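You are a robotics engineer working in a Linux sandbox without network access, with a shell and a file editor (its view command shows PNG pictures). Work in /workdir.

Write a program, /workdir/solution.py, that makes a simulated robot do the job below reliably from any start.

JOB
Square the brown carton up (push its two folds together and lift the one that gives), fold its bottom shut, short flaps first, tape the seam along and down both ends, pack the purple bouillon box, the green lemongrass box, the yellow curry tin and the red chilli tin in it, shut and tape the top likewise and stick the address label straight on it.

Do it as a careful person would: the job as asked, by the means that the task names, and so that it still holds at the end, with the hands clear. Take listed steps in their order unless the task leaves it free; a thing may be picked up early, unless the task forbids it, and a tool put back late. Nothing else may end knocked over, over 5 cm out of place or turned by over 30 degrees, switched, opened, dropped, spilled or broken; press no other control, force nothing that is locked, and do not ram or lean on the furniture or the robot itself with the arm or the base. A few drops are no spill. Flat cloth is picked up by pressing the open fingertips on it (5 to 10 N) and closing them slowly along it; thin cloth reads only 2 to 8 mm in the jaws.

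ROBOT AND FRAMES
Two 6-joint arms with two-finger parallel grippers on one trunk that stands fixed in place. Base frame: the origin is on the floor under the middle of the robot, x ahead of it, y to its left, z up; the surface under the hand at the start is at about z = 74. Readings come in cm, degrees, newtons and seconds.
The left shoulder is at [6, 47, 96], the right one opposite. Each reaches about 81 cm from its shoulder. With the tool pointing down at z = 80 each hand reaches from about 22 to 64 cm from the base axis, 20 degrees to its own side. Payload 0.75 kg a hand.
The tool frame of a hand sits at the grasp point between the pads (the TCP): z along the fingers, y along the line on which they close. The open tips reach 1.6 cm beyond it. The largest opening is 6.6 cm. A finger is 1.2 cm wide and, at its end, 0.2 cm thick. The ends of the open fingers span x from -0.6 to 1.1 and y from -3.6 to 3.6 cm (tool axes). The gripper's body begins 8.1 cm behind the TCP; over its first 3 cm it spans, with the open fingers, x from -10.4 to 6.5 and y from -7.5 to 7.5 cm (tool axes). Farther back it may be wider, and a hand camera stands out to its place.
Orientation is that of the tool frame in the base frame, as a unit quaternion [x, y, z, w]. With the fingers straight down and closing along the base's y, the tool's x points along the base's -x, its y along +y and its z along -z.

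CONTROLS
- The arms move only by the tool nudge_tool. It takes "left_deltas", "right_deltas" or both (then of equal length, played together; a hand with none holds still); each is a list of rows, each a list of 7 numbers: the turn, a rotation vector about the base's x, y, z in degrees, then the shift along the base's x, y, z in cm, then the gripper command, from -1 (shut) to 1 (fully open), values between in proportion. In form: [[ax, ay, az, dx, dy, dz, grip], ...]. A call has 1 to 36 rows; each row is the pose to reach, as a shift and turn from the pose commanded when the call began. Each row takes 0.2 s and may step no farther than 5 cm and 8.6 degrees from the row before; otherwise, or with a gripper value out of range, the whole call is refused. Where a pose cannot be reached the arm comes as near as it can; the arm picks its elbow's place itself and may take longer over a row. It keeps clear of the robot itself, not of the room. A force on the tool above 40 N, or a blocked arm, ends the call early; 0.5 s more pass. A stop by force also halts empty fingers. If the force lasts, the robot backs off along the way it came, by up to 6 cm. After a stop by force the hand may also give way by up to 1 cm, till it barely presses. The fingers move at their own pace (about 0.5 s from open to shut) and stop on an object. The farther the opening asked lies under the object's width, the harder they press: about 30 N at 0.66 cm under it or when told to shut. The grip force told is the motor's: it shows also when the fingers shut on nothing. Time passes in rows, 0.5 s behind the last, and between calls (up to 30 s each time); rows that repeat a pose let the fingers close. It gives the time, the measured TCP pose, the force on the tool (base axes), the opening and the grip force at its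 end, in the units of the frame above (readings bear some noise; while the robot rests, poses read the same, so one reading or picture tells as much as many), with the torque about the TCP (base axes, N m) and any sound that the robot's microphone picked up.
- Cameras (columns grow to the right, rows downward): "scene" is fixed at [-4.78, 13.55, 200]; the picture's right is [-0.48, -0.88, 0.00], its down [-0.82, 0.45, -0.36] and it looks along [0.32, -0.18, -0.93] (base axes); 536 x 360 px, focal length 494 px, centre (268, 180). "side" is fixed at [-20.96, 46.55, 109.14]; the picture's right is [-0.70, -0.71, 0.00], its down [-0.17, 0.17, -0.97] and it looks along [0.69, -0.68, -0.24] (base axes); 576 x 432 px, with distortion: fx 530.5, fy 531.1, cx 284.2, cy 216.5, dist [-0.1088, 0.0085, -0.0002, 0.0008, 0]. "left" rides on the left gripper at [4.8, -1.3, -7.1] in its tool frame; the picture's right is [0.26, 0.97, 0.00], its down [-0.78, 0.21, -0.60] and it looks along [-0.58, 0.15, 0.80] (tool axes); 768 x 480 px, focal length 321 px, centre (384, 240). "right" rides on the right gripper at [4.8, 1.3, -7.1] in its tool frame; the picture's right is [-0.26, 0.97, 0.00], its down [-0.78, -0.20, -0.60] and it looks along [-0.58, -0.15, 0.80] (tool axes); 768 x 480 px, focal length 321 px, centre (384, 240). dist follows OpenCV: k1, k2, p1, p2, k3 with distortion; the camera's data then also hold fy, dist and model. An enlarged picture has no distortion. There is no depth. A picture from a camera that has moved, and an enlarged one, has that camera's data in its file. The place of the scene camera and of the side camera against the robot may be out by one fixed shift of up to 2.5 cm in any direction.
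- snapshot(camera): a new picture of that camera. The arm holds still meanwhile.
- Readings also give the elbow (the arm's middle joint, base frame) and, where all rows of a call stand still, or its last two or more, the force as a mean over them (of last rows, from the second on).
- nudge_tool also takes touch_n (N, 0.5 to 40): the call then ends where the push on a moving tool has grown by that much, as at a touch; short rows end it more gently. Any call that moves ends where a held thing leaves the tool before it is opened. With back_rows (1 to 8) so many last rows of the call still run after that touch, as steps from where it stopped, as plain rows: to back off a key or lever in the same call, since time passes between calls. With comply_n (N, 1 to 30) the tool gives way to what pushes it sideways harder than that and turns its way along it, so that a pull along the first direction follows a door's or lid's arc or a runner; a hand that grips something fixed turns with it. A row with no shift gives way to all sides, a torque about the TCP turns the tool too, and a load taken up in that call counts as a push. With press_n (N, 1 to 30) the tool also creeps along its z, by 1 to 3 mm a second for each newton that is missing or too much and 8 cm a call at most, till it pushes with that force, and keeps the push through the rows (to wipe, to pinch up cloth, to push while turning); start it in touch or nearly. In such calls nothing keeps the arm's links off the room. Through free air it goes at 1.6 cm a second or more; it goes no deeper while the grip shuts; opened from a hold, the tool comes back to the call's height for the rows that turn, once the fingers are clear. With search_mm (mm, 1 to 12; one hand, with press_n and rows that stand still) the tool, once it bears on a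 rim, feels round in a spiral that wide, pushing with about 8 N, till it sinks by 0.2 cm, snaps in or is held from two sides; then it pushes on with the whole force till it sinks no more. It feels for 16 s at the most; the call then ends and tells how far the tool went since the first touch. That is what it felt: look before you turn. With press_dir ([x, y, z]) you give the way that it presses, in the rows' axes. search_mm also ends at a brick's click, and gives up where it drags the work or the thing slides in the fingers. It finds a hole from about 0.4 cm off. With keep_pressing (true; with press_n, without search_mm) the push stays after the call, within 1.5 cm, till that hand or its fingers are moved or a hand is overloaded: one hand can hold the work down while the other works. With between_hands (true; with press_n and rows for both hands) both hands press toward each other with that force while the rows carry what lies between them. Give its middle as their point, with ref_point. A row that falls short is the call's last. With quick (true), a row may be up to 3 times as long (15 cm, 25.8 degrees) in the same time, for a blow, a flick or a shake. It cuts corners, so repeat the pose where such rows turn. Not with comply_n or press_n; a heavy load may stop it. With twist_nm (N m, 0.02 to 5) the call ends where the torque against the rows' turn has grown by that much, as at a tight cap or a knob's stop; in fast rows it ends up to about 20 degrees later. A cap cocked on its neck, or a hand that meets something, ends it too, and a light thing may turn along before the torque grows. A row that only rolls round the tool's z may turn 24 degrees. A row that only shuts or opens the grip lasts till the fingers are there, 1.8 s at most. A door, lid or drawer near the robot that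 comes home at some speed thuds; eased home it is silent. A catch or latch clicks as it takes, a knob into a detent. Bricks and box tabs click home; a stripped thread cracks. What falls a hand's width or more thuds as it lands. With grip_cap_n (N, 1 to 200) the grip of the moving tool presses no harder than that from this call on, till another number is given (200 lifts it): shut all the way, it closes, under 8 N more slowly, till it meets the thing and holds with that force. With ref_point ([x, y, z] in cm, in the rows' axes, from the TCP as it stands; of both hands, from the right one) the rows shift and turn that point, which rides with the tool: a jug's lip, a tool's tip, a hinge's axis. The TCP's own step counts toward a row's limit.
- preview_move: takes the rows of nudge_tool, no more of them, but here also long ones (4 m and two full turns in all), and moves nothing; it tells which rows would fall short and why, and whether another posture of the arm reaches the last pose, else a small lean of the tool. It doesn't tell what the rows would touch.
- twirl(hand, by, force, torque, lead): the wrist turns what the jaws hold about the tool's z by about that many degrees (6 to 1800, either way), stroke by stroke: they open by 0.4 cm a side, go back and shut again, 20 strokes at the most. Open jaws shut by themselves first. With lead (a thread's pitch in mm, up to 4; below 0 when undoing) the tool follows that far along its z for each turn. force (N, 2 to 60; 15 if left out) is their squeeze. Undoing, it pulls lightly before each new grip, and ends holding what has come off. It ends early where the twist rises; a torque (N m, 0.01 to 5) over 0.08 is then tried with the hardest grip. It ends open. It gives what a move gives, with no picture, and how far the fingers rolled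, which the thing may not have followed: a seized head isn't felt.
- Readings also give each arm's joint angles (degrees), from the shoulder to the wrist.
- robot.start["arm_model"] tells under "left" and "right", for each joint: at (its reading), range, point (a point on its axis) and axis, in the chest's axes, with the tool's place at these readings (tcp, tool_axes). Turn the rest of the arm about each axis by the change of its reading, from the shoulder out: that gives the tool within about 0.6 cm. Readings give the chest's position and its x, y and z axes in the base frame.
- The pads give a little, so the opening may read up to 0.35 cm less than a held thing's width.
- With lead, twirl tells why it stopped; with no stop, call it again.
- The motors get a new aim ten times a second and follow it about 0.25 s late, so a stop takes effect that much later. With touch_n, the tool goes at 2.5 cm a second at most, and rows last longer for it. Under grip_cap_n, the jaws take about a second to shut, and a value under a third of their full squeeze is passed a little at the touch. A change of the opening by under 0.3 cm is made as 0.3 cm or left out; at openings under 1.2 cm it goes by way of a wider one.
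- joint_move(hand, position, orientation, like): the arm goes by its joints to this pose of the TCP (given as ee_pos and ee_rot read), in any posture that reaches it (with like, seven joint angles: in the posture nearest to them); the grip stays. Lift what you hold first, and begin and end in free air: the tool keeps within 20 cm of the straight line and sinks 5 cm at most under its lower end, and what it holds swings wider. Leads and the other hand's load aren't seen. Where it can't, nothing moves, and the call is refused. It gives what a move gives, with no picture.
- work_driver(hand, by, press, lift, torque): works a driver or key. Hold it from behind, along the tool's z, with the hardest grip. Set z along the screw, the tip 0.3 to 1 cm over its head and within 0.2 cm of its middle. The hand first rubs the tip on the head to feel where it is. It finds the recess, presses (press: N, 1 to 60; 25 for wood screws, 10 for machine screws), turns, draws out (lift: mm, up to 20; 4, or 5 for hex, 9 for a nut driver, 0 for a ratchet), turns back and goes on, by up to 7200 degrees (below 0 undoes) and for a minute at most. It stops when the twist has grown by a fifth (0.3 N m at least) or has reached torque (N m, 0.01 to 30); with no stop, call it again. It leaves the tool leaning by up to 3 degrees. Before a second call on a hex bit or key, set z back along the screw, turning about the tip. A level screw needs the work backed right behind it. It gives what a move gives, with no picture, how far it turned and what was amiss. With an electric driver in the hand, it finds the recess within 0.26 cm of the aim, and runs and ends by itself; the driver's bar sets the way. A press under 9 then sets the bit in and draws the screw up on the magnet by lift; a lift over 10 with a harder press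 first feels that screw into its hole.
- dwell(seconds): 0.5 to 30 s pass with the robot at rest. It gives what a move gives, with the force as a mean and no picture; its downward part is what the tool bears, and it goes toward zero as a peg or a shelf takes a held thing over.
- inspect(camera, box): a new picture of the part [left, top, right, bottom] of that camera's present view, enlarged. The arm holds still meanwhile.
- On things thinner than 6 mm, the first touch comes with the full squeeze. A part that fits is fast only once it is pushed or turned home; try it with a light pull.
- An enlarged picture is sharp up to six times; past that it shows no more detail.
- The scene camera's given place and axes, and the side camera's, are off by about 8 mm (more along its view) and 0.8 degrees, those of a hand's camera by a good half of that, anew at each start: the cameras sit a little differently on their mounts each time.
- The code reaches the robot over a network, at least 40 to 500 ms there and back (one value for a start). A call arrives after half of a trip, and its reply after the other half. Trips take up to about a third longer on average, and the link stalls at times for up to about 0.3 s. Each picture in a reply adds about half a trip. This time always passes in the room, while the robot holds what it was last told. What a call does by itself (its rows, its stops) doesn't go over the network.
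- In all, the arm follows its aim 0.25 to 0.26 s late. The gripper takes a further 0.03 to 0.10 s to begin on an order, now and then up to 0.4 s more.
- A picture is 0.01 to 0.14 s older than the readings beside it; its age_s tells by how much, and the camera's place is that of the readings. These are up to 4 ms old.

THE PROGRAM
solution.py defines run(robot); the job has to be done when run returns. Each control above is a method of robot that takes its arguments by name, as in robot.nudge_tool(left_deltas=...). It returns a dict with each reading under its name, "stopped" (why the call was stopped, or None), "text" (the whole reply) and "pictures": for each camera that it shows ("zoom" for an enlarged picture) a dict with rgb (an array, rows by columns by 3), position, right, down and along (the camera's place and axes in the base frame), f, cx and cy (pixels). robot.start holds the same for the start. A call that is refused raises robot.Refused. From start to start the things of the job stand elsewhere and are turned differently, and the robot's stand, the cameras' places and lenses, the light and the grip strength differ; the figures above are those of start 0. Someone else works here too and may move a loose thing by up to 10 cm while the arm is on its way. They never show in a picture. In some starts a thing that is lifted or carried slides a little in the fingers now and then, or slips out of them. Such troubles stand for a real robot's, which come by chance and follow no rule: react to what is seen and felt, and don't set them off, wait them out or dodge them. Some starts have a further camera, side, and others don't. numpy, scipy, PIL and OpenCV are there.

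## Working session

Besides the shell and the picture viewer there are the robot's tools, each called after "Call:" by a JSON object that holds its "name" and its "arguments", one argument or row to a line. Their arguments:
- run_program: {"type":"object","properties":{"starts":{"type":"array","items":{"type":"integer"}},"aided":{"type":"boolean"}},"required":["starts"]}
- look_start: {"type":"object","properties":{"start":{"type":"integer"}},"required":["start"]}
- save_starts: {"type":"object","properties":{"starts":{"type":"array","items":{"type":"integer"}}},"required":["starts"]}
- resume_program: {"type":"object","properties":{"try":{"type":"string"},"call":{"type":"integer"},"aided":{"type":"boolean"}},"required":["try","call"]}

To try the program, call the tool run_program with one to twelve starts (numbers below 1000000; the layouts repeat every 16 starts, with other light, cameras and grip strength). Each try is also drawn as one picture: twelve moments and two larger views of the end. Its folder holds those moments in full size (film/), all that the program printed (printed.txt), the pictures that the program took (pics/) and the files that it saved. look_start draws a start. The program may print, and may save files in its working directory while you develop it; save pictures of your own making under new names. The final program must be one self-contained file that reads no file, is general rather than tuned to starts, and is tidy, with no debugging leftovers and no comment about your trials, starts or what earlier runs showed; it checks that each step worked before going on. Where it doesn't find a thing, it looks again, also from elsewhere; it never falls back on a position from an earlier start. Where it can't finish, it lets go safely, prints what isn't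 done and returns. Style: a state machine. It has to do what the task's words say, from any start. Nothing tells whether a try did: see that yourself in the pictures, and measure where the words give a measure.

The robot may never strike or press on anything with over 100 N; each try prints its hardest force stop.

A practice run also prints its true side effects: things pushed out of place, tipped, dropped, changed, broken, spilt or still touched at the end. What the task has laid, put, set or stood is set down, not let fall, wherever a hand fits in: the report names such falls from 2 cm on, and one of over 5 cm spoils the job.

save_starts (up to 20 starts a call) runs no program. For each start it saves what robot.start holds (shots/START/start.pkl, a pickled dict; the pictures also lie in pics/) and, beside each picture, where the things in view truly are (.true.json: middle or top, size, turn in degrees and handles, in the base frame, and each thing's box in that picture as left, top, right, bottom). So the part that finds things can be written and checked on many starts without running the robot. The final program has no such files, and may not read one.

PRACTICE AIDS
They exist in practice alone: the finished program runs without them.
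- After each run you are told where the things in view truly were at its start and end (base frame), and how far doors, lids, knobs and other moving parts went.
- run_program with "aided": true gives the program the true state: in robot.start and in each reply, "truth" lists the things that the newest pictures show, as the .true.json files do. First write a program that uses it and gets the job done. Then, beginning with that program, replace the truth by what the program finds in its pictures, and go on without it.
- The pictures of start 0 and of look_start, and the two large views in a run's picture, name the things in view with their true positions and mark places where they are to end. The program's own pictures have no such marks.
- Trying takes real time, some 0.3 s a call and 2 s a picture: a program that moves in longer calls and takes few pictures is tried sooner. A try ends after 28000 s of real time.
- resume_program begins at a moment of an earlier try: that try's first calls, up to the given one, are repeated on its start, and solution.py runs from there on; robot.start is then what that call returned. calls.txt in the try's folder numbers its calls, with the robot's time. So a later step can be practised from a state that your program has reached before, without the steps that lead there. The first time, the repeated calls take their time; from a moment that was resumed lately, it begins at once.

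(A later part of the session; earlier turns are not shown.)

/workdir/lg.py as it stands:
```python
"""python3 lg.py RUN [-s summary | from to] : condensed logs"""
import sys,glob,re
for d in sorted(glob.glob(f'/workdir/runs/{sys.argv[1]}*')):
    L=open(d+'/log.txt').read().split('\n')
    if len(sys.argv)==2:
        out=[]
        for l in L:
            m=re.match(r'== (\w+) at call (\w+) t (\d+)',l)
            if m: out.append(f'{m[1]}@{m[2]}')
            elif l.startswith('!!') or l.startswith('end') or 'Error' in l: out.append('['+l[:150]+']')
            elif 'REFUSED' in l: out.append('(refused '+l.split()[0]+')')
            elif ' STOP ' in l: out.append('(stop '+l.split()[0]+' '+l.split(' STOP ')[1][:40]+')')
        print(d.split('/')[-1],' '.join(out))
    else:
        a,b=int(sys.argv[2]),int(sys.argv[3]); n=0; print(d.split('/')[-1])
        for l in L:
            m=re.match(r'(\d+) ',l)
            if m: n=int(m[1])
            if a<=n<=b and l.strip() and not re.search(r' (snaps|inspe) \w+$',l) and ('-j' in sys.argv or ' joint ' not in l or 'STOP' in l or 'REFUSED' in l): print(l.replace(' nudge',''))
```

```bash
cd /workdir && sed -n 280,415p src/p6_job.py
```

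```text
        return lambda a, r=5.3: flap_pinch(a, *how, r, x)

    def centre_box(self):
        """Slide the carton by its front flap to where both hands can work on it."""
        box, arm = self.box, self.right
        if norm(box.state[:2] - self.work[:2]) < 1.5 and abs(wrap(box.state[2] - self.work[2])) < 5.5:
            return
        pinch = self.pinch_flap(arm, FRONT, 3, (-30, -15, 0, 15, 30), self.work)
        start, K = box.pose, inv(box.pose) @ arm.goal
        arm.move([blend(start, on_table(*self.work), t) @ K for t in np.linspace(0, 1, 7)[1:]], cm=2, loaded=True)
        box.state[:3] = self.work
        arm.grip(3)
        arm.move(box.hinge(FRONT) @ pinch(box.flaps[FRONT], 12), loaded=True)
        self.see_box(arm)

    def short_flaps(self):
        """Fold each short flap right round to its wall, so that it stays level; the other hand steadies the carton."""
        left, right = self.hands.arms
        box = self.box
        self.see_box(unsure=range(4))
        self.centre_box()
        if box.flaps[RIGHT] < 8:
            pinch = self.pinch_flap(right, RIGHT, 0, (0,), angles=(50,))
            hinge = box.hinge(RIGHT)
            right.move([hinge @ pinch(a) for a in (17, 34, 50)], deg=6, hold=2, loaded=True)
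            right.move([hinge @ pinch(a) for a in (35, 20)], hold=0, loaded=True)
            right.grip(OPEN, hold=0)
            right.move(shifted(hinge @ pinch(10), Z * 4.5), loaded=True)
            box.flaps[RIGHT] = 20
            self.see_box(right, unsure=[RIGHT])
        self.hands.move({}, {left: OPEN, right: OPEN}, hold=0)
        ready = lambda camera, first, out: [fingertip(on_flap(first, r, 1.2, -1.5 * camera), camera, out) for r in (10.5, 5.6)]
        stop = lambda camera, off: fingertip(V(-1.5 * camera, -0.45 - off, -1.2), camera, 35)
        first = {k: np.clip(box.flaps[k] - 8, -10, 60) for k in (LEFT, RIGHT)}
        paths = {(right, RIGHT): lambda c: ready(c, first[RIGHT], 20) + [T for _, T, _ in tuck(c, first[RIGHT], 20)],
                 (left, LEFT): lambda c: [stop(c, 5), stop(c, 0)] + [T for _, T, _ in tuck(c, first[LEFT], 35)]}
        camera = {}
        for (arm, k), path in paths.items():
            placed = lambda c: [box.hinge(k) @ T for T in path(c)]
            camera[k] = arm.choose((1, -1), placed)
            arm.goto(placed(camera[k]))
        self.see_box(left, right)
        self.hands.move({left: [box.hinge(LEFT) @ stop(camera[LEFT], off) for off in (2, 0)],
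                         right: box.hinge(RIGHT) @ ready(camera[RIGHT], first[RIGHT], 20)[1]}, cm=1.5)
        way_back = {}
        for arm, k, out in ((right, RIGHT, 20), (left, LEFT, 35)):
            if arm is left:
                box.flaps[RIGHT] = 150
                self.see_box(left, needed=False)
                left.move([box.hinge(k) @ T for T in (stop(camera[k], 1.5), ready(camera[k], first[k], out)[1])], loaded=True)
            rows = [(a, box.hinge(k) @ T, width) for a, T, width in tuck(camera[k], first[k], out)]
            _, poses, widths = zip(*rows + rows[-1:] * 4)
            arm.play(poses, widths, loaded=True)
            rows = [row[1:] for row in rows[::-1] if row[0] >= 88]
            way_back[arm] = rows + [(shifted(rows[-1][0], Z * z), OPEN) for z in (2, 4, 6, 7)]
        self.hands.play({arm: [T for T, _ in rows] for arm, rows in way_back.items()},
                        {arm: [w for _, w in rows] for arm, rows in way_back.items()}, loaded=True)
        box.flaps[[LEFT, RIGHT]] = 87
        self.hands.move({left: shifted(left.goal, Z * 3 - 7 * box.hinge(LEFT)[:3, 1]), right: shifted(right.goal, Z * 2 - 5 * box.hinge(RIGHT)[:3, 1] - 2 * box.pose[:3, 1])})
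        self.see_box(left, right, unsure=(LEFT, RIGHT))
        if box.flaps[[LEFT, RIGHT]].min() < 81:
            raise Trouble('a short flap has sprung back')
        return 'long_flaps'

    def long_flaps(self):
        """The left hand holds the back flap while the right one shuts the front flap; then it shuts its own and holds both down."""
        left, right = self.hands.arms
        box = self.box

        def front(a, off=0.1):
            p = on_flap(a, np.interp(a, (50, 90), (5.5, 5.3)), off, 1.5) + give(a, 2.2)
            return box.hinge(FRONT) @ fingertip(p, -1, np.interp(a, (50, 90), (22, 28)))

        def back(p, roll, width):
            R = aim(tilt(-X, 45), X)
            return box.hinge(BACK) @ tip_pose(turn(X, -roll) @ R, p + 5 * X, -np.sign(R[1, 1]) * width / 2)
        pinch = lambda a: back(on_flap(a, 5.3, -BOARD / 2) + Y * max(a, 0) / 60, a, 0)
        push = [(V(0, y, z), roll, width) for y, z, roll, width in
                ((6.1, 2.3, 54, 0.9), (6.5, 2.0, 48, 1.5), (6.9, 1.7, 42, 2.1), (7.1, 1.3, 36, 2.7), (7.1, 0.9, 30, 3.3), (7.1, 0.4, 24, 3.9),
                 (7.0, -0.1, 18, 4.5), (6.8, -0.7, 12, 4.5), (6.5, -1.3, 6, 4.5), (6.1, -2.0, 0, 4.5), (5.6, -2.6, 0, 4.5), (5.3, -3, 0, 4.5))]
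        self.centre_box()
        self.hands.move({}, {left: 5, right: OPEN}, hold=0)
        a, b = min(box.flaps[FRONT], 45), min(box.flaps[BACK], 45)
        right.goto([front(a, 4), front(a), front(45), front(90)])
        left.goto([pinch(b) @ pose(p=-6.5 * Z), pinch(b), pinch(60), back(*push[-1])])
        self.see_box(left, right)
        a, b = min(box.flaps[FRONT], 45), min(box.flaps[BACK], 45)
        self.hands.move({left: pinch(b), right: front(a, 1.5)}, cm=1.5)
        left.grip(0)
        if left.width < 0.06:
            raise Trouble('missed the back flap')
        left.move(pinch(min(b, 2)), loaded=True)
        right.move([front(x) for x in np.r_[np.arange(a, 88, 15), 90, 96]], cm=0.8, loaded=True)
        box.flaps[[FRONT, BACK]] = 90, 0
        self.see_box(left, needed=False)
        self.hands.move({left: [pinch(x) for x in (15, 30, 45, 60)], right: front(96)}, deg=6, loaded=True)
        push += push[-1:] * 3
        left.play([back(*row) for row in push], [width for *_, width in push], loaded=True)
        right.shift(Z * 10 - 3 * box.pose[:3, 1], loaded=True)
        box.flaps[:] = 90
        self.note(box)
        self.park(right)
        self.see_box(left, unsure=(FRONT, BACK))
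        if box.flaps[[FRONT, BACK]].min() < 80:
            raise Trouble('a long flap is not shut')
        self.done = 5 if box.upright else 2
        return 'fetch_gun'

    # Taping

    def gun_lift(self, home):
        """From the grip on the lying gun's handle: up, half round so that the camera is below, and tilted out."""
        arm, box = self.right, self.box
        grip, R = home[:3, 3], home[:3, :3]
        radial = unit((grip - arm.shoulder) * (1, 1, 0))
        above, aside = arm.shoulder + radial * 38 + Z * 21, at(box.pose, (21, -4, box.top + 24))
        path = [pose(R, grip + (above - grip) * (1 - cosd(a), 1 - cosd(a), sind(a))) for a in (20, 40, 60, 90)]
        total = (box.state[2] - 90 - bearing(R[:, 0])) % 360 - 360 * (np.cross(radial, R[:, 0])[2] < 0)
        path += [pose(turn(Z, total * k / 4) @ R, above + (aside - above) * k / 8) for k in range(1, 5)]
        return path + [pose(box.pose[:3, :3] @ aim(tilt(Y, 70), -Y), aside)]

    def fetch_gun(self):
        """Lift the gun by its handle, so that it hangs nose down, and measure how it hangs."""
        arm, gun = self.right, self.gun
        self.locate([gun], [arm])
        grip = lambda twist: gun.pose @ pose(aim(-Z, heading(twist)), (-11.4, -1.8, GUN_LEVEL + 0.1))
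        path = lambda twist: [shifted(grip(twist), Z * 9), grip(twist)] + self.gun_lift(grip(twist))
        twist = max(range(-16, 17, 2), key=lambda twist: min(arm.plan(path(twist))[0], 4) - abs(twist) / 10)
        arm.grip(OPEN, hold=0)
        arm.goto(path(twist))
        self.sight(gun, arm)
        arm.move(grip(twist), cm=1.5)
        arm.grip(0, grip_cap_n=200)
        if not 1.4 < arm.width < 3:
            raise Trouble('missed the gun\'s handle')
        self.gun_home, self.put_back = grip(twist), self.lay_gun
```

```bash
cd /workdir && cat src/p2_arms.py
```

```text
# ---------------------------------------------------------------------- arms

LIMITS = np.array([[-175, 175], [-104, 70], [24, 178], [-175, 175], [-105, 126], [-175, 175]], float)
UPPER_ARM, FOREARM, HAND = np.hypot(6, 30), 30.0, 20.0
ELBOW_KINK = np.degrees(np.arctan2(6, 30))
TOOL_AXES = np.column_stack([-Z, Y, X])
PARKED = V(-40, -25, 120, 0, 50, 0)
FURNITURE = [block(np.eye(4), (-50, 150), (-150, 150), (0, TABLE)),
             block(np.eye(4), (-30, 19), (-150, 150), (0, 85)),
             block(np.eye(4), (19, 150), (-150, -56), (0, 83)),
             block(np.eye(4), (19, 150), (36, 150), (0, 83))]


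def hand_points(sign, width):
    """Points on the fingers, their rail, the wrist, the camera and its counterpart (tool frame)."""
    fingers = [(sx * (0.55 + 0.33 * d if d < 7 else 2.0), sy * (width / 2 + y), TIP - d)
               for d in (0, 1.5, 3, 4.5, 6.4, 8.5) for sx in (1, -1) for sy in (1, -1)
               for y in (0.07 * max(0, d - 1.5), min(2.6, 0.2 + 0.37 * d))]
    return np.vstack([fingers, grid((-3, 2.7), (-7.5, 7.5), (-11, -8.1), 4), grid((-3.5, 2), (-2.5, 2.5), (-22, -11), 3),
                      grid((4.3, 6.5), (-1.3 * sign - 1.2, -1.3 * sign + 1.2), (-9.5, -7)),
                      grid((-11.5, -5), (-2.3, 2.3), (-14, -9), 3)])


class Arm:
    """One arm. All of its poses and joint angles are true ones: the readings plus the calibrated offsets."""

    def __init__(self, hands, side):
        self.hands, self.side, self.sign = hands, side, 1 if side == 'left' else -1
        self.shoulder = V(6, 47 * self.sign, 96)
        self.base = [block(pose(p=self.shoulder), (-11, 11), (-11, 11), (-30, 14), 11)]
        self.offset = np.zeros(6)
        self.shapes = [hand_points(self.sign, w) for w in range(8)]
        self.held = np.zeros((0, 3))
        self.jaws = OPEN
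        # Per big joint: the way it last ran, its sag and dead band, and the doubt about those two.
        self.way = np.zeros(3)
        self.slack = np.array([[0, 0.12], [-0.5, 0.65], [-0.2, 0.38]])
        self.doubt = np.array([np.diag(d) for d in ((0.05, 0.005), (0.2, 0.05), (0.2, 0.03))])

    def read(self, reply):
        self.reading = np.delete(V(*reply[self.side + '_joint angles']), 2)
        self.read_pose = pose(Rotation.from_quat(reply[self.side + '_ee_rot']).as_matrix(), reply[self.side + '_ee_pos'])
        self.force = V(*reply[self.side + '_wrist_force'])
        self.width = reply[self.side + '_grip_width']

    def resume(self):
        """Take the present pose as the commanded one, as the robot does after a stop."""
        self.command, self.goal, self.way = self.read_pose, self.pose, np.zeros(3)

    @property
    def q(self):
        return self.reading + self.offset

    @property
    def pose(self):
        return self.correction(self.reading, self.offset) @ self.read_pose

    @property
    def tip(self):
        return at(self.pose, (0, 0, TIP))

    @property
    def lag(self):
        return self.goal[:3, 3] - self.pose[:3, 3]

    def correction(self, reading, offset):
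        return self.forward(reading + offset) @ inv(self.forward(reading))

    def chain(self, q):
        """Tool pose, elbow and wrist."""
        R = turn(Z, -self.sign * q[0]) @ turn(Y, q[1])
        elbow = self.shoulder + R @ V(6, 0, 30)
        R = R @ turn(Y, q[2] - 90)
        wrist = elbow + R[:, 0] * FOREARM
        R = R @ turn(X, -self.sign * q[3]) @ turn(Y, q[4]) @ turn(X, -self.sign * q[5])
        return pose(R @ TOOL_AXES, wrist + R[:, 0] * HAND), elbow, wrist

    def forward(self, q):
        return self.chain(q)[0]

    def postures(self, T):
        """Both wrist postures for a pose; out of reach the elbow lies beyond its limit."""
        w = T[:3, 3] - HAND * T[:3, 2] - self.shoulder
        d = np.clip(norm(w), 5, UPPER_ARM + FOREARM - 0.02)
        corner = lambda a, b, c: np.degrees(np.arccos((a * a + b * b - c * c) / (2 * a * b)))
        q1 = bearing((w[2], np.hypot(w[0], w[1]))) - corner(UPPER_ARM, d, FOREARM) - ELBOW_KINK
        q2 = 180 - corner(UPPER_ARM, FOREARM, d) + ELBOW_KINK
        R = (turn(Z, bearing(w)) @ turn(Y, q1 + q2 - 90)).T @ T[:3, :3] @ TOOL_AXES.T
        bend = np.degrees(np.arccos(np.clip(R[0, 0], -1, 1)))
        return [V(-self.sign * bearing(w), q1, q2, -self.sign * bearing((-f * R[2, 0], f * R[1, 0])), f * bend,
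                  -self.sign * bearing((f * R[0, 2], f * R[0, 1]))) for f in (1, -1)]

    def margin(self, q):
        """Degrees to the nearest joint limit or to the straight wrist."""
        q = q - self.offset
        return min((q - LIMITS[:, 0]).min(), (LIMITS[:, 1] - q).min(), abs(q[4]) - 6)

    def track(self, poses, q):
        """The joint angles that carry on from q through the poses."""
        out = []
        for T in poses:
            q = q + min((wrap(p - q) for p in self.postures(T)), key=lambda d: np.abs(d).sum())
            out.append(q)
        return out

    def plan(self, path):
        """The margin and the first joint angles of the best posture for a path."""
        poses = dense(path)
        ways = [(min(map(self.margin, self.track(poses, q))), q) for q in self.postures(path[0])]
        return max(ways, key=lambda w: min(w[0], 10) - np.abs(w[1] - self.q).sum() / 200)

    def choose(self, options, path_of):
        """Of several options the one whose path is followed best."""
        def worth(option):
            path = path_of(option)
            margin, q = self.plan(path)
            room = distance(FURNITURE[1:], np.vstack([at(T, self.shapes[-1]) for T in path])).min()
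            return min(margin, 12) + 4 * min(room - 1, 0) - np.abs(q - self.q).sum() / 100
        return max(options, key=worth)

    def look_pose(self, eye, target, up):
        """The tool pose that sets the camera at eye, looking at target."""
        R = aim(target - eye, up) @ aim(V(-0.58, 0.15 * self.sign, 0.8), X).T
        return pose(R, eye - R @ V(4.8, -1.3 * self.sign, -7.1))

    def body(self, q, width=None):
        """Points on the arm and on what it holds, and their radii."""
        T, elbow, wrist = self.chain(q)
        t = np.linspace(0, 1, 8)[:, None]
        links = np.vstack([wrist + t * (elbow - wrist), wrist + t[:3] * (T[:3, 3] - wrist), elbow + t[:5] * (self.shoulder - elbow)])
        hand = np.vstack([self.shapes[int(np.clip(round(self.width if width is None else width), 0, 7))], self.held])
        return np.vstack([at(T, hand), links]), np.r_[np.zeros(len(hand)), np.full(len(links), 3.5)]

    def lead(self, path):
        """Commands that carry the joints through their dead band onto the wanted poses."""
        track, out = self.track([self.goal] + path, self.q), []
        for before, q in zip(track, track[1:]):
            self.way = np.clip(self.way + (q - before)[:3] / 0.08, -1, 1)
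            T = self.forward(q - self.offset + np.r_[self.slack[:, 0] + self.slack[:, 1] * self.way, 0, 0, 0])
            last = out[-1] if out else self.command
            out.append(blend(last, T, 1 / max(1, *gap(last, T) / (4.9, 8.4))))
        return out

    def learn(self, before):
        """Update sag and dead band from where a free move came to rest."""
        now = self.postures(self.read_pose)[0]
        miss = self.postures(self.command)[0] - now
        for j in range(3):
            h = V(1, self.way[j])
            error = miss[j] - h @ self.slack[j]
            if abs(h[1]) == 1 and (self.reading[j] - before[j]) * h[1] > 0.3 and abs(error) < 1.2:
                P = self.doubt[j] + np.diag([0.02, 0.0005])
                gain = P @ h / (h @ P @ h + 0.04)
                self.slack[j] += gain * error
                self.doubt[j] = P - np.outer(gain, h @ P)

    def play(self, path, jaws, **how):
        self.hands.play({self: path}, {self: jaws}, **how)

    def move(self, path, jaws=None, **how):
        self.hands.move({self: path}, {} if jaws is None else {self: jaws}, **how)

    def shift(self, d, **how):
        self.move(shifted(self.goal, d), **how)

    def grip(self, jaws, hold=1, **how):
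        self.move(self.goal, jaws, hold=hold, loaded=True, **how)

    def settle(self, T, times=2):
        """Correct the goal until the hand truly stands at T."""
        for _ in range(times):
            error = T[:3, 3] - self.pose[:3, 3]
            if norm(error) > 0.12:
                self.shift(0.8 * error, loaded=True)

    def feel(self, d, most, step=0.35):
        """Step along d until the hand stays behind; gives its pose at the touch."""
        behind = np.clip(self.lag @ d, -0.2, 0.2)
        for _ in range(int(most / step) + 1):
            last = self.pose[:3, 3]
            self.shift(d * step, loaded=True)
            if (self.pose[:3, 3] - last) @ d < step / 2 and (self.lag @ d - behind > 0.45 or -self.force @ d > 11):
                return self.pose
        raise Trouble('felt nothing where a surface should be')

    def swing(self, q, splits=2):
        """Go to a posture by the joints."""
        T, like = self.forward(q - self.offset), np.insert(q - self.offset, 2, 0)
        try:
            reply = self.hands.call('joint_move', hand=self.side, position=T[:3, 3].tolist(), like=like.tolist(),
                                    orientation=Rotation.from_matrix(T[:3, :3]).as_quat().tolist())
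        except self.hands.robot.Refused:
            if not splits:
                raise Trouble('the arm found no way') from None
            for x in ((self.q + q) / 2, q):
                self.swing(x, splits - 1)
            return
        self.resume()
        self.doubt[:, 0, 0] += (0.02, 0.4, 0.2)
        if reply['stopped']:
            raise Trouble(reply['stopped'])
        self.command = T

    def travel(self, q):
        for x in self.hands.route(self, q):
            self.swing(x)

    def goto(self, path):
        """Go to the first pose of a path, clear of everything, in a posture that can follow the rest."""
        margin, q = self.plan(path)
        if margin < 0:
            raise Trouble(f'out of the {self.side} arm\'s reach')
        self.travel(q)


class Hands:
    """Both arms, and the obstacles that they keep clear of."""

    def __init__(self, robot):
        self.robot, self.obstacles, self.rng = robot, {}, np.random.default_rng(1)
        self.arms = self.left, self.right = Arm(self, 'left'), Arm(self, 'right')
        for arm in self.arms:
            arm.read(robot.start)
            arm.resume()

    def call(self, name, **args):
        reply = getattr(self.robot, name)(**args)
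        for arm in self.arms:
            if arm.side + '_ee_pos' in reply:
                arm.read(reply)
        return reply

    def play(self, paths, jaws=None, loaded=False, carrying=False, **options):
        """One row per pose. loaded: the hands bear on something. carrying: losing a held thing is trouble."""
        n = max(map(len, paths.values()))
        padded = lambda rows: (list(rows) + [rows[-1]] * n)[:n]
        paths = {arm: padded(path) for arm, path in paths.items()}
        jaws = {arm: padded(np.atleast_1d((jaws or {}).get(arm, arm.jaws))) for arm in paths}
        first, restarts, heard = 0, 0, ''
        while first < n:
            last, rows, before = min(n, first + 36), {}, {arm: arm.reading for arm in paths}
            for arm, path in paths.items():
                C, led = arm.command, arm.lead(path[first:last])
                rows[arm.side + '_deltas'] = [
                    np.r_[rotvec(T[:3, :3] @ C[:3, :3].T), T[:3, 3] - C[:3, 3], np.clip(2 * w / OPEN - 1, -1, 1)].tolist()
                    for T, w in zip(led, jaws[arm][first:last])]
                arm.command, arm.goal, arm.jaws = led[-1], path[last - 1], jaws[arm][last - 1]
            reply = self.call('nudge_tool', **rows, **options)
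            stopped, heard = reply['stopped'], heard + reply['text']
            for arm in paths:
                if stopped or 'short' in reply['text']:
                    arm.resume()
                elif not loaded:
                    arm.learn(before[arm])
            if stopped:
                if carrying or restarts > 1 or 'held thing' not in stopped:
                    raise Trouble(stopped)
                restarts += 1
                last = min(range(first, last), key=lambda i: sum(gap(paths[arm][i], arm.pose) @ (1, 0.25) for arm in paths))
            first = last
        self.heard = heard

    def move(self, goals, jaws=None, cm=3.0, deg=6.5, hold=1, **how):
        """Straight through each hand's waypoints, all hands in step."""
        goals = {arm: [arm.goal] + (g if isinstance(g, list) else [g]) for arm, g in goals.items()}
        for arm in jaws or {}:
            goals.setdefault(arm, [arm.goal, arm.goal])
        paths = {arm: [] for arm in goals}
        for i in range(max(map(len, goals.values())) - 1):
            legs = {arm: (g[min(i, len(g) - 1)], g[min(i + 1, len(g) - 1)]) for arm, g in goals.items()}
            n = max(steps_between(A, B, cm, deg) for A, B in legs.values())
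            for arm, (A, B) in legs.items():
                paths[arm] += [blend(A, B, (k + 1) / n) for k in range(n)]
        self.play({arm: path + path[-1:] * hold for arm, path in paths.items()}, jaws, **how)

    def blocks(self, skip=()):
        return [b for name, blocks in self.obstacles.items() if name not in skip for b in blocks]

    def room(self, arm, q, blocks=None, width=None):
        """Clearance of a posture from the furniture, the arm's own base and the blocks (by default all things)."""
        points, radii = arm.body(q, width)
        things = FURNITURE + (self.blocks() if blocks is None else blocks)
        return min((distance(things, points) - radii).min(), distance(arm.base, points[radii == 0]).min())

    def allows(self, arm, path, blocks=None, width=None, room=0.35):
        """Whether an arm can follow a path and has room at its waypoints."""
        if max(norm(T[:3, 3] - HAND * T[:3, 2] - arm.shoulder) for T in path) > UPPER_ARM + FOREARM - 1:
            return False
        margin, q = arm.plan(path)
        return margin > 4 and all(self.room(arm, x, blocks, width) > room for x in arm.track(path, q))

    def route(self, arm, b, want=3.0):
        """Joint waypoints to the posture b that keep clear of everything, the other arm included."""
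        other = self.left if arm is self.right else self.right
        peer, peer_radii = (x[::2] for x in other.body(other.q))
        a, rng = arm.q, self.rng

        def room(q):
            points, radii = arm.body(q)
            apart = np.linalg.norm(points[::2, None] - peer, axis=2) - radii[::2, None] - peer_radii
            return min(self.room(arm, q), apart.min() - 2)

        def clear(p, q, room_p, room_q):
            A, B = arm.forward(p)[:3, 3], arm.forward(q)[:3, 3]
            n = int(np.abs((q - p) * (1, 1, 1, 0.4, 0.5, 0.3)).max() / 3) + 2
            for t in sorted(np.arange(1, n) / n, key=lambda t: abs(t - 0.5)):
                x = p + (q - p) * t
                P = arm.forward(x)[:3, 3]
                if P[2] < min(A[2], B[2]) - 4 or norm(P - A - (B - A) * t) > 16:
                    return False
                if room(x) < min(want, room_p - 0.3 + 8 * t, room_q - 0.3 + 8 * (1 - t)):
                    return False
            return True

        ends = room(a), room(b)
        if clear(a, b, *ends):
            return [b]
        trees = [[a]], [[b]]
        for k in range(500):
            x = a + (b - a) * rng.uniform() + rng.normal(0, (14, 12, 14, 20, 20, 20)) * (0.5 + k / 150) - (8, 12, 0, 0, 0, 0)
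            if arm.margin(x) < 4 or room(x) < want + 0.5:
                continue
            links = []
            for tree, end in zip(trees, ends):
                near = sorted(tree[1:], key=lambda way: np.abs(way[-1] - x).sum())[:3]
                links.append(next((way for way in tree[:1] + near if clear(way[-1], x, end if len(way) == 1 else 9, 9)), None))
            if all(links):
                return links[0][1:] + [x] + links[1][::-1]
            for tree, way in zip(trees, links):
                if way:
                    tree.append(way + [x])
        raise Trouble(f'no free way for the {arm.side} arm')
```

```bash
cd /workdir && cat src/p4_things.py; cat devhook.py; cat tmp/x1.py; ls tmp/*.py
```

```text
# -------------------------------------------------------------------- things

BOARD, FLAP = 0.35, 7.55
FRONT, RIGHT, BACK, LEFT = range(4)
CUBE = grid((0, 1), (0, 1), (0, 1))
ROLLER = V(14.15, -5.05, 0)
GUN_LEVEL = 2.9


def carton_solids(square, upper, lower):
    """Walls and flaps in the front wall's frame: x along it, y from the upper flaps to the lower ones, z inward.
    square is the angle between the walls; a flap's angle is 0 when open and 90 when shut."""
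    across, corner, out = V(cosd(square), 0, sind(square)), V(-11, 0, BOARD / 2), []
    for k, (d, length) in enumerate(((X, 22), (across, 15), (-X, 22), (-across, 15))):
        outward, half = V(d[2], 0, -d[0]), (5.1, 4.72)[k % 2]
        out.append(corner - Y * half + CUBE @ np.array([d * length, Y * 2 * half, outward * BOARD]))
        for end, a in ((-Y, upper[k]), (Y, lower[k])):
            along, face = end * cosd(a) - outward * sind(a), outward * cosd(a) + end * sind(a)
            hinge = corner + end * half + (outward - face) * BOARD / 2 + d * BOARD
            out.append(hinge + CUBE @ np.array([d * (length - 2 * BOARD), along * FLAP, face * BOARD]))
        corner = corner + d * length
    return np.array(out)


def alike(*solids):
    """The solids with equally many corners."""
    return np.array([np.resize(S, (max(map(len, solids)), 3)) for S in solids])


FLAT_CARTON = carton_solids(2, [0] * 4, [0] * 4) + Z * BOARD / 2
GUN_RED = alike(drum(3.7, 0.9, 3.7, (2.4, 2.6)), grid((-15.3, -2.4), (-2.85, -0.75), (-1.5, 1.5)))
GUN_TAPE = alike(drum(3.7, 0.9, 5.42, (-2.4, 2.4)), drum(*ROLLER[:2], 1.25, (-2.4, 2.4)))


class Thing:
    """Something rigid that lies on the table. place is its x, y and yaw, once it has been seen.
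    extents are the blocks that it takes up; region and yaws tell where it is sought."""

    def __init__(self, name, colour, solids, extents, region, yaws, around=None):
        self.name, self.colour, self.solids, self.extents = name, colour, solids, extents
        self.region, self.yaws, self.around, self.place, self.level = region, yaws, around, None, 0.0

    def posed(self, place):
        return shifted(on_table(*place), Z * self.level)

    @property
    def pose(self):
        return self.posed(self.place)

    @property
    def points(self):
        return at(self.pose, self.solids).reshape(-1, 3)

    def blocks(self, place=None):
        return [block(self.posed(self.place if place is None else place), *extent) for extent in self.extents]

    def fit(self, views, place, spread=0.8, reach=12):
        """Refine a place; tells whether the thing is there."""
        spread = spread, spread, 5 * spread if len(self.yaws) > 1 else 1e-3
        fit = Fit(views, self.colour, lambda x: at(self.posed(x), self.solids), place, spread, reach)
        found = fit.share > 0.55 and fit.count > 14 and np.trace(fit.cov[:2, :2]) < 0.06
        if found:
            self.place = fit.x
        return found

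    def seek(self, view, region=None):
        """The likeliest place in a picture, or None."""
        top = TABLE + self.level + self.solids[0][:, 2].max() - 0.3
        score, *place = search(view, self.colour, self.solids, top, region or self.region, self.yaws, self.around)
        return V(*place) if score > 0.3 else None


class Good(Thing):
    """One of the things to pack; row is its side of the carton."""

    def __init__(self, name, colour, size, row):
        length, self.width, self.height = size
        self.row, self.round, r = row, length == self.width, self.width / 2
        extent = (-length / 2, length / 2), (-r, r), (0, self.height)
        if self.round:
            solids = alike(drum(0, 0, r - 0.3, (self.height - 0.05, self.height)), drum(0, 0, r - 0.12, (0, self.height - 0.9)))
            self.hull = drum(0, 0, r, extent[2])
        else:
            solids, self.hull = alike(grid(*extent)), grid(*extent, 4)
        super().__init__(name, colour, solids, [extent + (r * self.round,)], (18, 68, -34, 36), [0] if self.round else range(0, 180, 6))

    def grasp(self, side, lean, off=0.0):
        """Tool pose in the thing's frame; the hand leans toward the given side, where its camera is."""
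        return pose(turn(Z, side)) @ tip_pose(aim(tilt(-X, lean), X), V(off, 0, self.height - 2.5))

    def sides(self, step):
        return range(0, 360, step if self.round else 180)


def new_things():
    """The goods in the order of packing, the flat carton, the tape gun and the label on its feeder."""
    goods = [Good('purple bouillon box', 'purple', (9.8, 5.0, 3.2), 1), Good('green lemongrass box', 'green', (11.0, 4.4, 3.4), -1),
             Good('yellow curry tin', 'yellow', (5.2, 5.2, 3.8), 1), Good('red chilli tin', 'red', (4.6, 4.6, 3.6), -1)]
    flat = Thing('carton', 'card', FLAT_CARTON, [((-11.4, 26.4), (-12.7, 12.7), (0, 1.4))], (22, 62, -36, 10), range(-150, -28, 4))
    gun = Thing('tape gun', 'red', GUN_RED + Z * GUN_LEVEL,
                [((-15.4, -2), (-3, -0.6), (0, 4.6)), ((-1.8, 9.2), (-4.6, 6.4), (0, 6), 5.5), ((-3, 15.4), (-6.3, -1), (0, 5.5))],
                (26, 72, -68, -20), range(-80, 81, 4))
    paper, feeder = ((-5.7, 5.7), (-3.8, 3.8), (7.48, 7.52)), ((-3.4, 8.5), (-6, 6), (0, 7.5))
    label = Thing('address label', 'paper', alike(grid(*paper)), [paper, feeder], (42, 70, -4, 32), range(-50, 51, 4), [grid(*feeder)])
    return goods, flat, gun, label


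class Box:
    """The erected carton, which stands on its open flaps or, once upright, on its taped bottom.
    state holds its x, y and yaw, the angle between its walls and the angles of its upper and lower flaps.
    Its frame lies on the table under its middle, with x along the seam to the right and y to the back."""

    def __init__(self, place, square, upright):
        self.name, self.upright, self.level = 'carton', upright, 5.25 if upright else 12.6
        self.state = np.r_[place, square, [0] * 4, [90 * upright] * 4].astype(float)
        self.top = self.level + 5.1 + BOARD

    @property
    def pose(self):
        return on_table(*self.state[:3])

    @property
    def flaps(self):
        return self.state[4:8]

    def solids(self, state):
        T = on_table(*state[:3]) @ pose(np.column_stack([X, -Z, Y]), Z * self.level - 7.5 * heading(state[3]) - Y * BOARD / 2)
        return at(T, carton_solids(state[3], state[4:8], state[8:]))

    @property
    def points(self):
        return self.solids(self.state).reshape(-1, 3)

    def blocks(self):
        """The space within the walls, up to the highest flap, and the upper flaps."""
        x = 11 + BOARD + 7.5 * abs(cosd(self.state[3]))
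        return [block(self.pose, (-x, x), (-7.5 - BOARD, 7.5 + BOARD), (0, self.points[:, 2].max() - TABLE))] + self.shell()[1::2]

    def shell(self):
        """The walls and the upper flaps as obstacles."""
        out = []
        for k, half in enumerate((11, 7.5, 11, 7.5)):
            out += [block(self.hinge(k), (-half, half), (-BOARD, 0), (-10, 0)),
                    block(self.hinge(k) @ pose(turn(X, -self.flaps[k])), (-half, half), (-BOARD, 0), (0, FLAP))]
        return out

    def hinge(self, k):
        """Frame in the middle of an upper flap's crease: y inward, z up."""
        across = heading(self.state[3])
        middle, inward = ((-7.5 * across, Y), (11 * X, np.cross(Z, across)), (7.5 * across, -Y), (-11 * X, np.cross(across, Z)))[k]
        return self.pose @ pose(np.column_stack([np.cross(inward, Z), inward, Z]), middle + Z * (self.level + (5.1, 4.72)[k % 2]))

    def fit(self, views, wide=False):
        """Refine the state by the carton's silhouette; wide looks far around."""
        state = self.state.copy()
        vary = lambda i, values: likeliest(views, 'card', self.solids, [state + np.eye(12)[i] * (x - state[i]) for x in values])
        for span in (12, 6, 3) if wide else ():
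            for i, scale in ((0, 1), (1, 1), (2, 5), (0, 1), (1, 1), (2, 5)):
                state = vary(i, state[i] + scale * np.linspace(-span, span, 13))
        fit = Fit(views, 'card', self.solids, state, [1, 1, 4, 2.5] + [6] * 4 + [0.5 if self.upright else 5] * 4, 24, 3.0)
        found = fit.share > 0.7 and fit.count > 50
        if found:
            self.state = fit.x
        return found


def on_flap(a, r, off=0.0, x=0.0):
    """In a hinge's frame: the point r from the crease and off above the outer face of a flap at the angle a."""
    return V(x, r * sind(a) - (BOARD + off) * cosd(a), r * cosd(a) + (BOARD + off) * sind(a))


def flap_pinch(a, camera, lean=0.0, r=5.3, x=0.0):
    """Tool pose round a flap, with the camera toward x (1) or -x (-1) and the hand leaning that way."""
    return tip_pose(turn(X, -a) @ aim(tilt(-camera * X, lean), camera * X), on_flap(a, r, -BOARD / 2, x))


def fingertip(p, camera, out, lean=0.0, width=OPEN):
    """Tool pose with the inner fingertip at p, the hand tilted out over the wall."""
    R = aim(tilt(Y, out) * cosd(lean) - camera * X * sind(lean), camera * X)
    return tip_pose(R, p, np.sign(R[1, 1]) * (width / 2 + 0.1))


def give(a, most):
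    """How far arm and carton yield while a flap is pushed through the angle a."""
    return Y * most * np.clip(a / 25, 0, 1) * max(0, cosd(a)) * (1 + a / 150)


def tuck(camera, first, out):
    """Rows of angle, tool pose and opening that push a short flap round and squeeze it to its wall."""
    rows = []
    for a in np.r_[np.arange(first, 90, 7.5), np.linspace(90, 161, 10)]:
        p = on_flap(a, np.interp(a, (90, 161), (5.6, 4.7)), 0.1, -1.5 * camera) + give(a, 1.0)
        t = np.interp(a, (0, 80, 161), (out, 22, 17))
        width = OPEN if a < 100 else min(OPEN, (p[1] + 0.3) / cosd(t))
        rows.append((a, fingertip(p, camera, t, np.interp(a, (50, 100), (0, 12)), width), width))
    return rows


def gun_pose(x, z, lean):
    """The hanging gun in the frame of the carton's top: its roller at x and z, its handle leaning to the left."""
    along = tilt(X, lean)
    R = np.column_stack([along, np.cross(-Y, along), -Y])
    return pose(R, V(x, 0, z) - R @ ROLLER)


# ---- development hook (not part of the final program)
import sys as _sys, os as _os, pickle as _pk, glob as _glob, re as _re, traceback as _tb, time as _time, builtins as _bi
np.set_printoptions(precision=1, suppress=True, linewidth=220)
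_log = open('log.txt', 'w', buffering=1)
def LOG(*a): _bi.print(*a, file=_log)
def print(*a): LOG('!!', *a); _bi.print(*a)
def _where():
    f, out = _sys._getframe(1), []
    while f:
        s = f.f_locals.get('self')
        if isinstance(s, Bench) and f.f_code.co_name not in ('run', 'g', '<lambda>', '<listcomp>', '<dictcomp>', '<genexpr>'): out.append(f'{f.f_code.co_name}:{f.f_lineno}')
        f = f.f_back
    return '<'.join(out[:1] + out[1:][-1:])
def _drawn(view, solids, colour):
    im = np.ascontiguousarray(view.rgb[..., ::-1]); S = view.local(np.array(solids))
    for uv, W in view.outlines(S).values(): cv2.polylines(im, [np.round(np.clip(uv, -1e5, 1e5) * 8).astype(np.int32)], True, (255, 200, 0), 1, cv2.LINE_AA, 3)
    r = view.rim(S)
    if r:
        st = np.maximum(r[4], .9); f, g, h = find_edges(view.tint(colour), view.hidden(colour), r[2], r[3] * st[:, None], 5); hit = g & (np.abs(f * st / r[4]) < 3)
        for p, a, b in zip(r[2], hit, h):
            if a or not b: cv2.circle(im, tuple(np.round(p).astype(int).tolist()), 2, (0, 255, 0) if a else (0, 0, 255), -1)
    return im
class _Tap:
    def __init__(s, robot): s.robot, s.start, s.Refused, s.n, s.job, s.truth, s.move, s.t, s.fits = robot, robot.start, robot.Refused, 0, None, {}, None, 0, 0
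    def __getattr__(s, name):
        def call(**k):
            s.n += 1
            try: r = getattr(s.robot, name)(**k)
            except s.Refused as e: LOG(s.n, _where(), name, 'REFUSED', str(e)[:200]); s.n -= DEV.get('refused', 0); raise
            s.t = r.get('time_s', s.t)
            if 'right_moment' in r: s.last = r
            if 'truth' in r: s.truth = {t['name']: t for t in r['truth']}
            line = f"{s.n} {s.t:.0f}s {_where()} {name[:5]}"
            if name in ('nudge_tool', 'joint_move', 'dwell'):
                s.move = s.n, r['time_s'], r['right_ee_pos']
                for a in s.job.hands.arms:
                    if a.side + '_deltas' in k or k.get('hand') == a.side:
                        a.read(r)
                        line += f" {a.side[0].upper()}{len(k.get(a.side + '_deltas', []))} tip{a.tip} " + (f"lag{a.lag} a{gap(a.goal, a.pose)[1]:.0f} F{a.force.round()} w{a.width:.2f}" if name != 'joint_move' else f'q{a.q.round()}')
                text = r['text']; extra = _re.findall(r'(?:heard|sound)[^\n]*', text) + [l for l in text.split('\n') if 'short' in l]
                line += ''.join(' | ' + x[:200] for x in extra) + (f" STOP {r['stopped']}" if r['stopped'] else '')
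            else: line += ' ' + k.get('camera', '')
            LOG(_re.sub(r'\[ +', '[', _re.sub(r' +', ' ', line)).replace('. ', ' ').replace('.]', ']'))
            if name == 'nudge_tool' and _where().split('<')[-1].split(':')[0] in DEV.get('probe', ()):
                cv2.imwrite(f'f{s.n:03d}_probe.jpg', s.inspect(camera='scene', box=[160, 70, 428, 250])['pictures']['zoom']['rgb'][..., ::-1]); LOG('      ' + _true_box() + ''.join(f" gun{v['centre']} y{v['yaw']} t{v['tilt']}" for n, v in s.truth.items() if n == 'red tape gun' and 'tape' in _where()))
            return r
        return call
def _true_box():
    t = _tap.truth
    if 'brown carton' not in t: return ''
    c = t['brown carton']; out = f"truth front{V(*c['centre'])} yaw {c['yaw']} tilt {c['tilt']}"
    if 'brown carton back wall' in t: out += f" mid{(V(*c['centre']) + t['brown carton back wall']['centre']) / 2}"
    return out + ' ' + ' '.join(''.join(w[0] for w in n.split()[2:]) + f"{v['now']:.0f}" for n, v in t.items() if n.startswith('brown carton ') and 'now' in v)
_fit = Fit.__init__
def _fit2(self, views, colour, model, *a, **k):
    _fit(self, views, colour, model, *a, **k); _tap.fits += 1; tag = f'{_tap.n:03d}_{_tap.fits:03d}'
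    line = f'    fit {tag} {colour} share {self.share:.2f} n {self.count}'
    if len(self.x) < 20:
        line += f' x{self.x} sd {np.sqrt(np.trace(self.cov[:2, :2])):.2f}'
        T = _tap.truth
        if colour == 'tape': S = model(self.x); line += f' roll {S[0].mean(0)} roller {S[1].mean(0)}'
        if colour == 'card': line += '\n      ' + _true_box()
        for n, v in T.items():
            if colour != 'card' and (n.startswith(colour) and 'gun' not in n or colour in ('red', 'tape') and n == 'red tape gun' or colour == 'paper' and 'label' in n) and 'centre' in v: line += f" | {n.split()[-1]} {v['centre']} {v.get('yaw')} t{v.get('tilt')}"
    LOG(_re.sub(r'\[ +', '[', _re.sub(r'(?<=\S) +', ' ', line)))
    if len(self.x) < 20 or self.share < 0.8:
        for i, v in enumerate(views): cv2.imwrite(f'f{tag}_{i}.jpg', _drawn(v, model(self.x), colour), [cv2.IMWRITE_JPEG_QUALITY, 80])
Fit.__init__ = _fit2
_bfit = Box.fit
def _bfit2(self, views, *a, **k):
    before = self.state.copy(); r = _bfit(self, views, *a, **k)
    if _tap.truth:
        _pk.dump(dict(where=_where(), before=before, state=self.state, upright=self.upright, ok=r, truth=_tap.truth, q=[a.q for a in _tap.job.hands.arms], w=[a.width for a in _tap.job.hands.arms],
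                  views=[dict(png=cv2.imencode('.png', v.rgb)[1], f=v.f, centre=v.centre, camera=v.camera, name=v.arm.side if v.arm else 'scene', white=_tap.job.eyes.white[v.arm.side if v.arm else 'scene']) for v in views]), open(f'box_{_tap.n:03d}.pkl', 'wb'))
    return r
Box.fit = _bfit2
_cov = coverage
def coverage(view, colour, points):
    r = _cov(view, colour, points); im = np.ascontiguousarray(view.rgb[..., ::-1]); LOG('    coverage', r)
    for p in view.pixel(points): cv2.circle(im, tuple(np.round(np.clip(p, -1e4, 1e4)).astype(int).tolist()), 1, (255, 0, 0), -1)
    cv2.imwrite(f'f{_tap.n:03d}_cov.jpg', im); return r
class _P(_pk.Pickler):
    def persistent_id(s, o): return 'robot' if o is _tap else o.__name__ if isinstance(o, type) and globals().get(o.__name__) is o else None
class _U(_pk.Unpickler):
    def persistent_load(s, p): return _tap if p == 'robot' else globals()[p]
class _Stop(Exception): pass
def _state(name, f):
    def g(self):
        LOG(f'== {name} at call {_tap.move and _tap.move[0]} t {_tap.t:.0f} cpu {_time.process_time():.0f}')
        if _tap.move:
            with open(f'job_{_tap.move[1]:.1f}_{name}.pkl', 'wb') as h:
                _pk.dump((_tap.move, name), h); o = self.eyes.overview; keep = dict(o.__dict__)
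                for k in ('rgb', 'light', 'hue', 'chroma', 'dark'): o.__dict__.pop(k, None)
                _P(h).dump(self); o.__dict__.update(keep)
        if name == DEV.get('stop') or (name, self.done) == DEV.get('stop'): raise _Stop
        try: return f(self)
        except Trouble:
            LOG('   ', ' '.join(f'{x.name}:{x.lineno}' for x in _tb.extract_tb(_sys.exc_info()[2])[1:])); self.troubled = getattr(self, 'troubled', 0) + 1
            for cam in ('scene', 'left', 'right') if DEV.get('shots', 1) else ():
                cv2.imwrite(f'f{_tap.n + 1:03d}_trouble_{cam}.jpg', (self.eyes.scene(grid((25, 60), (-35, 5), (80, 80))) if cam == 'scene' else self.eyes.hand(getattr(self, cam))).rgb[..., ::-1])
            LOG('      ' + _true_box())
            if self.troubled > DEV.get('troubles', 99): LOG('!!', name, _sys.exc_info()[1]); _bi.print(name, _sys.exc_info()[1]); raise _Stop
            raise
    return g
for _n in DEV_STATES: setattr(Job, _n, _state(_n, getattr(Job, _n)))
def run(robot):
    global _tap
    _tap = _Tap(robot); t = robot.start['time_s']; state = 'survey'
    if t > 0:
        hits = []
        for p in sorted(_glob.glob(f'/workdir/runs/{DEV["src"]}*/job_*.pkl'), key=lambda p: -_os.path.getmtime(p)):
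            move, name = _pk.load(open(p, 'rb'))
            if move[0] == DEV['call'] and DEV.get('state', name) == name: hits.append(p)
        h = open(hits[-1], 'rb'); _tap.move, state = _pk.load(h); job = _U(h).load(); _tap.n = _tap.move[0]; job.troubled = 0; LOG('resumed', hits[-1], np.subtract(_tap.move[2], robot.start['right_ee_pos']))
        for a in job.hands.arms: a.read(robot.start)
        state = DEV.get('then', state); exec(DEV.get('fix', ''), globals(), dict(job=job))
    else: job = Job(_tap)
    _tap.job = job
    try: job.run(state)
    except _Stop: LOG('stopped')
    except Exception: LOG(_tb.format_exc()); _bi.print(_tb.format_exc()[-400:])
    LOG(f'end t {_tap.t:.0f} cpu {_time.process_time():.0f}')
def experiment(self):
    left, right = self.hands.arms; box = self.box; v = box.pose[:3, 1]
    def go(*ws, **how):
        right.move([shifted(self.with_gun(x, z, l), v * y + Z) for x, y, z, l in ws], loaded=True, carrying=True, **how)
    def truth():
        self.eyes.scene(); g = _tap.truth.get('red tape gun')
        if g: LOG('   gun uvz', at(inv(box.pose @ pose(p=Z * box.top)), V(*g['centre'])), 'lag uvz', box.pose[:3, :3].T @ right.lag, 'F', box.pose[:3, :3].T @ right.force, 'M', box.pose[:3, :3].T @ _tap.last['right_moment'] * 100, right.width)
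    for k, (y, lean, over) in enumerate(((0.5, -14, 5.5), (0.8, -17, 7), (1, -20, 8.5), (1, -24, 10.5))):
        LOG('stroke', y, lean, over)
        go((14.5, 0, -6, -8), cm=2, deg=4); go((13.5, 0, -6, -8), cm=1); truth()
        go((12.55 - over, y, -6, lean), cm=1); truth()
        go((12.55 - over, y, -3, lean), cm=0.6); truth()
        go((15, 0, -3, -8), (15, 0, 3, 0), cm=2, deg=4)
        cv2.imwrite(f'x_wall{k}.jpg', self.eyes.hand(left).rgb[..., ::-1])
tmp/an1.py
tmp/d.py
tmp/e1.py
tmp/steps_pin.py
tmp/t.py
tmp/t1.py
tmp/t10.py
tmp/t11.py
tmp/t12.py
tmp/t2.py
tmp/t3.py
tmp/t4.py
tmp/t5.py
tmp/t6.py
tmp/t7.py
tmp/t8.py
tmp/t9.py
tmp/x1.py
```

```bash
cd /workdir && python3 lg.py 082_start17 0 999 | cut -c1-230 | head -90; ls runs/082_start17 runs/082_start17/film | head -60
```

```text
082_start17
resumed /workdir/runs/078_start17/job_326.3_tape.pkl [ 0. -0.  0.]
== experiment at call 247 t 0 cpu 0
stroke 0.5 -14 5.5
248 329s go:1877<experiment:1883 R6 tip[57.1 -27.6 110.2] lag[0.1 0 1.2] a2 F[14 2 1] w2.16
249 330s go:1877<experiment:1883 R2 tip[56.3 -26.9 110.3] lag[0.1 -0 1.1] a2 F[13 2 0] w2.16
   gun uvz [19.7 -0.5  7.2] lag uvz [0.1 0.  1.1] F [8.8 9.5 0.1] M [-4.4 14.6 13. ] 2.16
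251 332s go:1877<experiment:1884 R5 tip[54.5 -25.8 109.6] lag[-0.7 1.8 1.1] a4 F[15 -1 -0] w2.30
   gun uvz [18.4 -0.5  6.5] lag uvz [-1.7  0.9  1.1] F [12.   9.3 -0.3] M [ -33.1 -103.6   14. ] 2.3
253 334s go:1877<experiment:1885 R6 tip[54.6 -25.7 112.9] lag[-0.8 1.6 0.8] a3 F[-7 -5 -11] w2.30
   gun uvz [18.4 -0.2  9.8] lag uvz [-1.7  0.7  0.8] F [ -2.4  -8.3 -11. ] M [ 27.4 -93.2  -3. ] 2.3
255 336s go:1877<experiment:1886 R8 tip[55.3 -25.7 119.4] lag[-0.4 -0 1.6] a2 F[3 0 -7] w2.19
stroke 0.8 -17 7
257 338s go:1877<experiment:1883 R7 tip[57.1 -27.7 110.6] lag[0.1 0.1 0.8] a1 F[0 1 -0] w2.19
258 340s go:1877<experiment:1883 R2 tip[56.3 -26.9 110.2] lag[0.1 -0.1 1.2] a2 F[14 3 0] w2.19
   gun uvz [19.8  0.2  6.9] lag uvz [ 0.1 -0.   1.2] F [ 8.7 10.8  0.4] M [-8.4  9.9  7. ] 2.19
260 341s go:1877<experiment:1884 R6 tip[54.9 -26.1 109.2] lag[-1.1 2.4 1 ] a5 F[16 -0 0] w2.32
   gun uvz [18.7  0.1  5.7] lag uvz [-2.4  1.1  1. ] F [12.4 10.1  0. ] M [ -34.5 -145.4    2. ] 2.32
262 343s go:1877<experiment:1885 R6 tip[54.8 -25.9 112.3] lag[-1 2.2 0.9] a5 F[-4 -5 -10] w2.32 | heard: rip
   gun uvz [18.6  0.3  8.9] lag uvz [-2.2  1.   0.9] F [-0.2 -6.7 -9.9] M [  20.2 -143.7   -8. ] 2.32
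264 346s go:1877<experiment:1886 R8 tip[55 -25.6 120.2] lag[-0.1 -0.1 0.9] a2 F[3 1 -3] w2.19
stroke 1 -20 8.5
266 348s go:1877<experiment:1883 R7 tip[57.1 -27.8 110.7] lag[0.1 0.2 0.7] a1 F[0 -0 -1] w2.19 | heard: snap
267 349s go:1877<experiment:1883 R2 tip[56.3 -27 110.2] lag[0.1 0.1 1.2] a2 F[14 2 -0] w2.19
   gun uvz [19.9  0.4  6.7] lag uvz [0.  0.1 1.2] F [ 9.7 11.  -0.4] M [-7.8 17.   9. ] 2.19
269 351s go:1877<experiment:1884 R6 tip[54.6 -25.4 108.9] lag[-0.9 2 0.8] a5 F[12 0 -3] w2.35
   gun uvz [17.5  0.7  5.2] lag uvz [-2.   1.   0.8] F [ 8.9  8.2 -2.9] M [   7.4 -144.   -16. ] 2.35
271 353s go:1877<experiment:1885 R6 tip[54.6 -25.2 111.9] lag[-0.9 1.9 0.7] a5 F[-6 -6 -9] w2.35 | heard: rip
   gun uvz [17.5  1.1  8.2] lag uvz [-1.9  0.9  0.7] F [-0.7 -7.9 -9.2] M [  20.9 -136.6  -13. ] 2.35
273 355s go:1877<experiment:1886 R9 tip[55.2 -25.5 119.8] lag[-0.3 -0.2 1.3] a2 F[2 0 -6] w2.19
stroke 1 -24 10.5
275 357s go:1877<experiment:1883 R7 tip[57 -27.7 110.6] lag[0.2 0.1 0.8] a1 F[0 0 0] w2.19
276 358s go:1877<experiment:1883 R2 tip[56.3 -26.9 110.3] lag[0.1 -0.1 1.2] a2 F[13 2 -0] w2.19 | heard: snap
   gun uvz [19.8  0.8  6.4] lag uvz [0.1 0.  1.2] F [ 9.1  9.6 -0.1] M [-9.  18.5 11. ] 2.19
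278 361s go:1877<experiment:1884 R7 tip[54.3 -25 108.1] lag[-1 1.9 0.7] a5 F[7 -4 -1] w2.44
   gun uvz [16.6  1.2  4. ] lag uvz [-2.   0.8  0.7] F [ 7.9  1.7 -1. ] M [  -5.8 -150.   -11. ] 2.44
280 362s go:1877<experiment:1885 R6 tip[54.4 -24.9 111 ] lag[-1 1.9 0.8] a5 F[-7 -4 -10] w2.44
   gun uvz [16.6  1.2  7. ] lag uvz [-2.   0.8  0.8] F [-2.4 -7.4 -9.5] M [  21.9 -133.2  -17. ] 2.44
282 365s go:1877<experiment:1886 R9 tip[55.1 -25.7 120.1] lag[-0.2 -0 0.9] a2 F[-1 -0 -10] w2.19
!! The carton is packed, taped and labelled.
end t 365 cpu 1
runs/082_start17:
calls.txt
film
film.png
job_326.3_experiment.pkl
log.txt
pics
printed.txt
solution.py
x_wall0.jpg
x_wall1.jpg
x_wall2.jpg
x_wall3.jpg

runs/082_start17/film:
00_326s.png
01_330s.png
02_332s.png
03_340s.png
04_342s.png
05_343s.png
06_349s.png
07_351s.png
08_353s.png
09_361s.png
10_363s.png
11_365s.png
```

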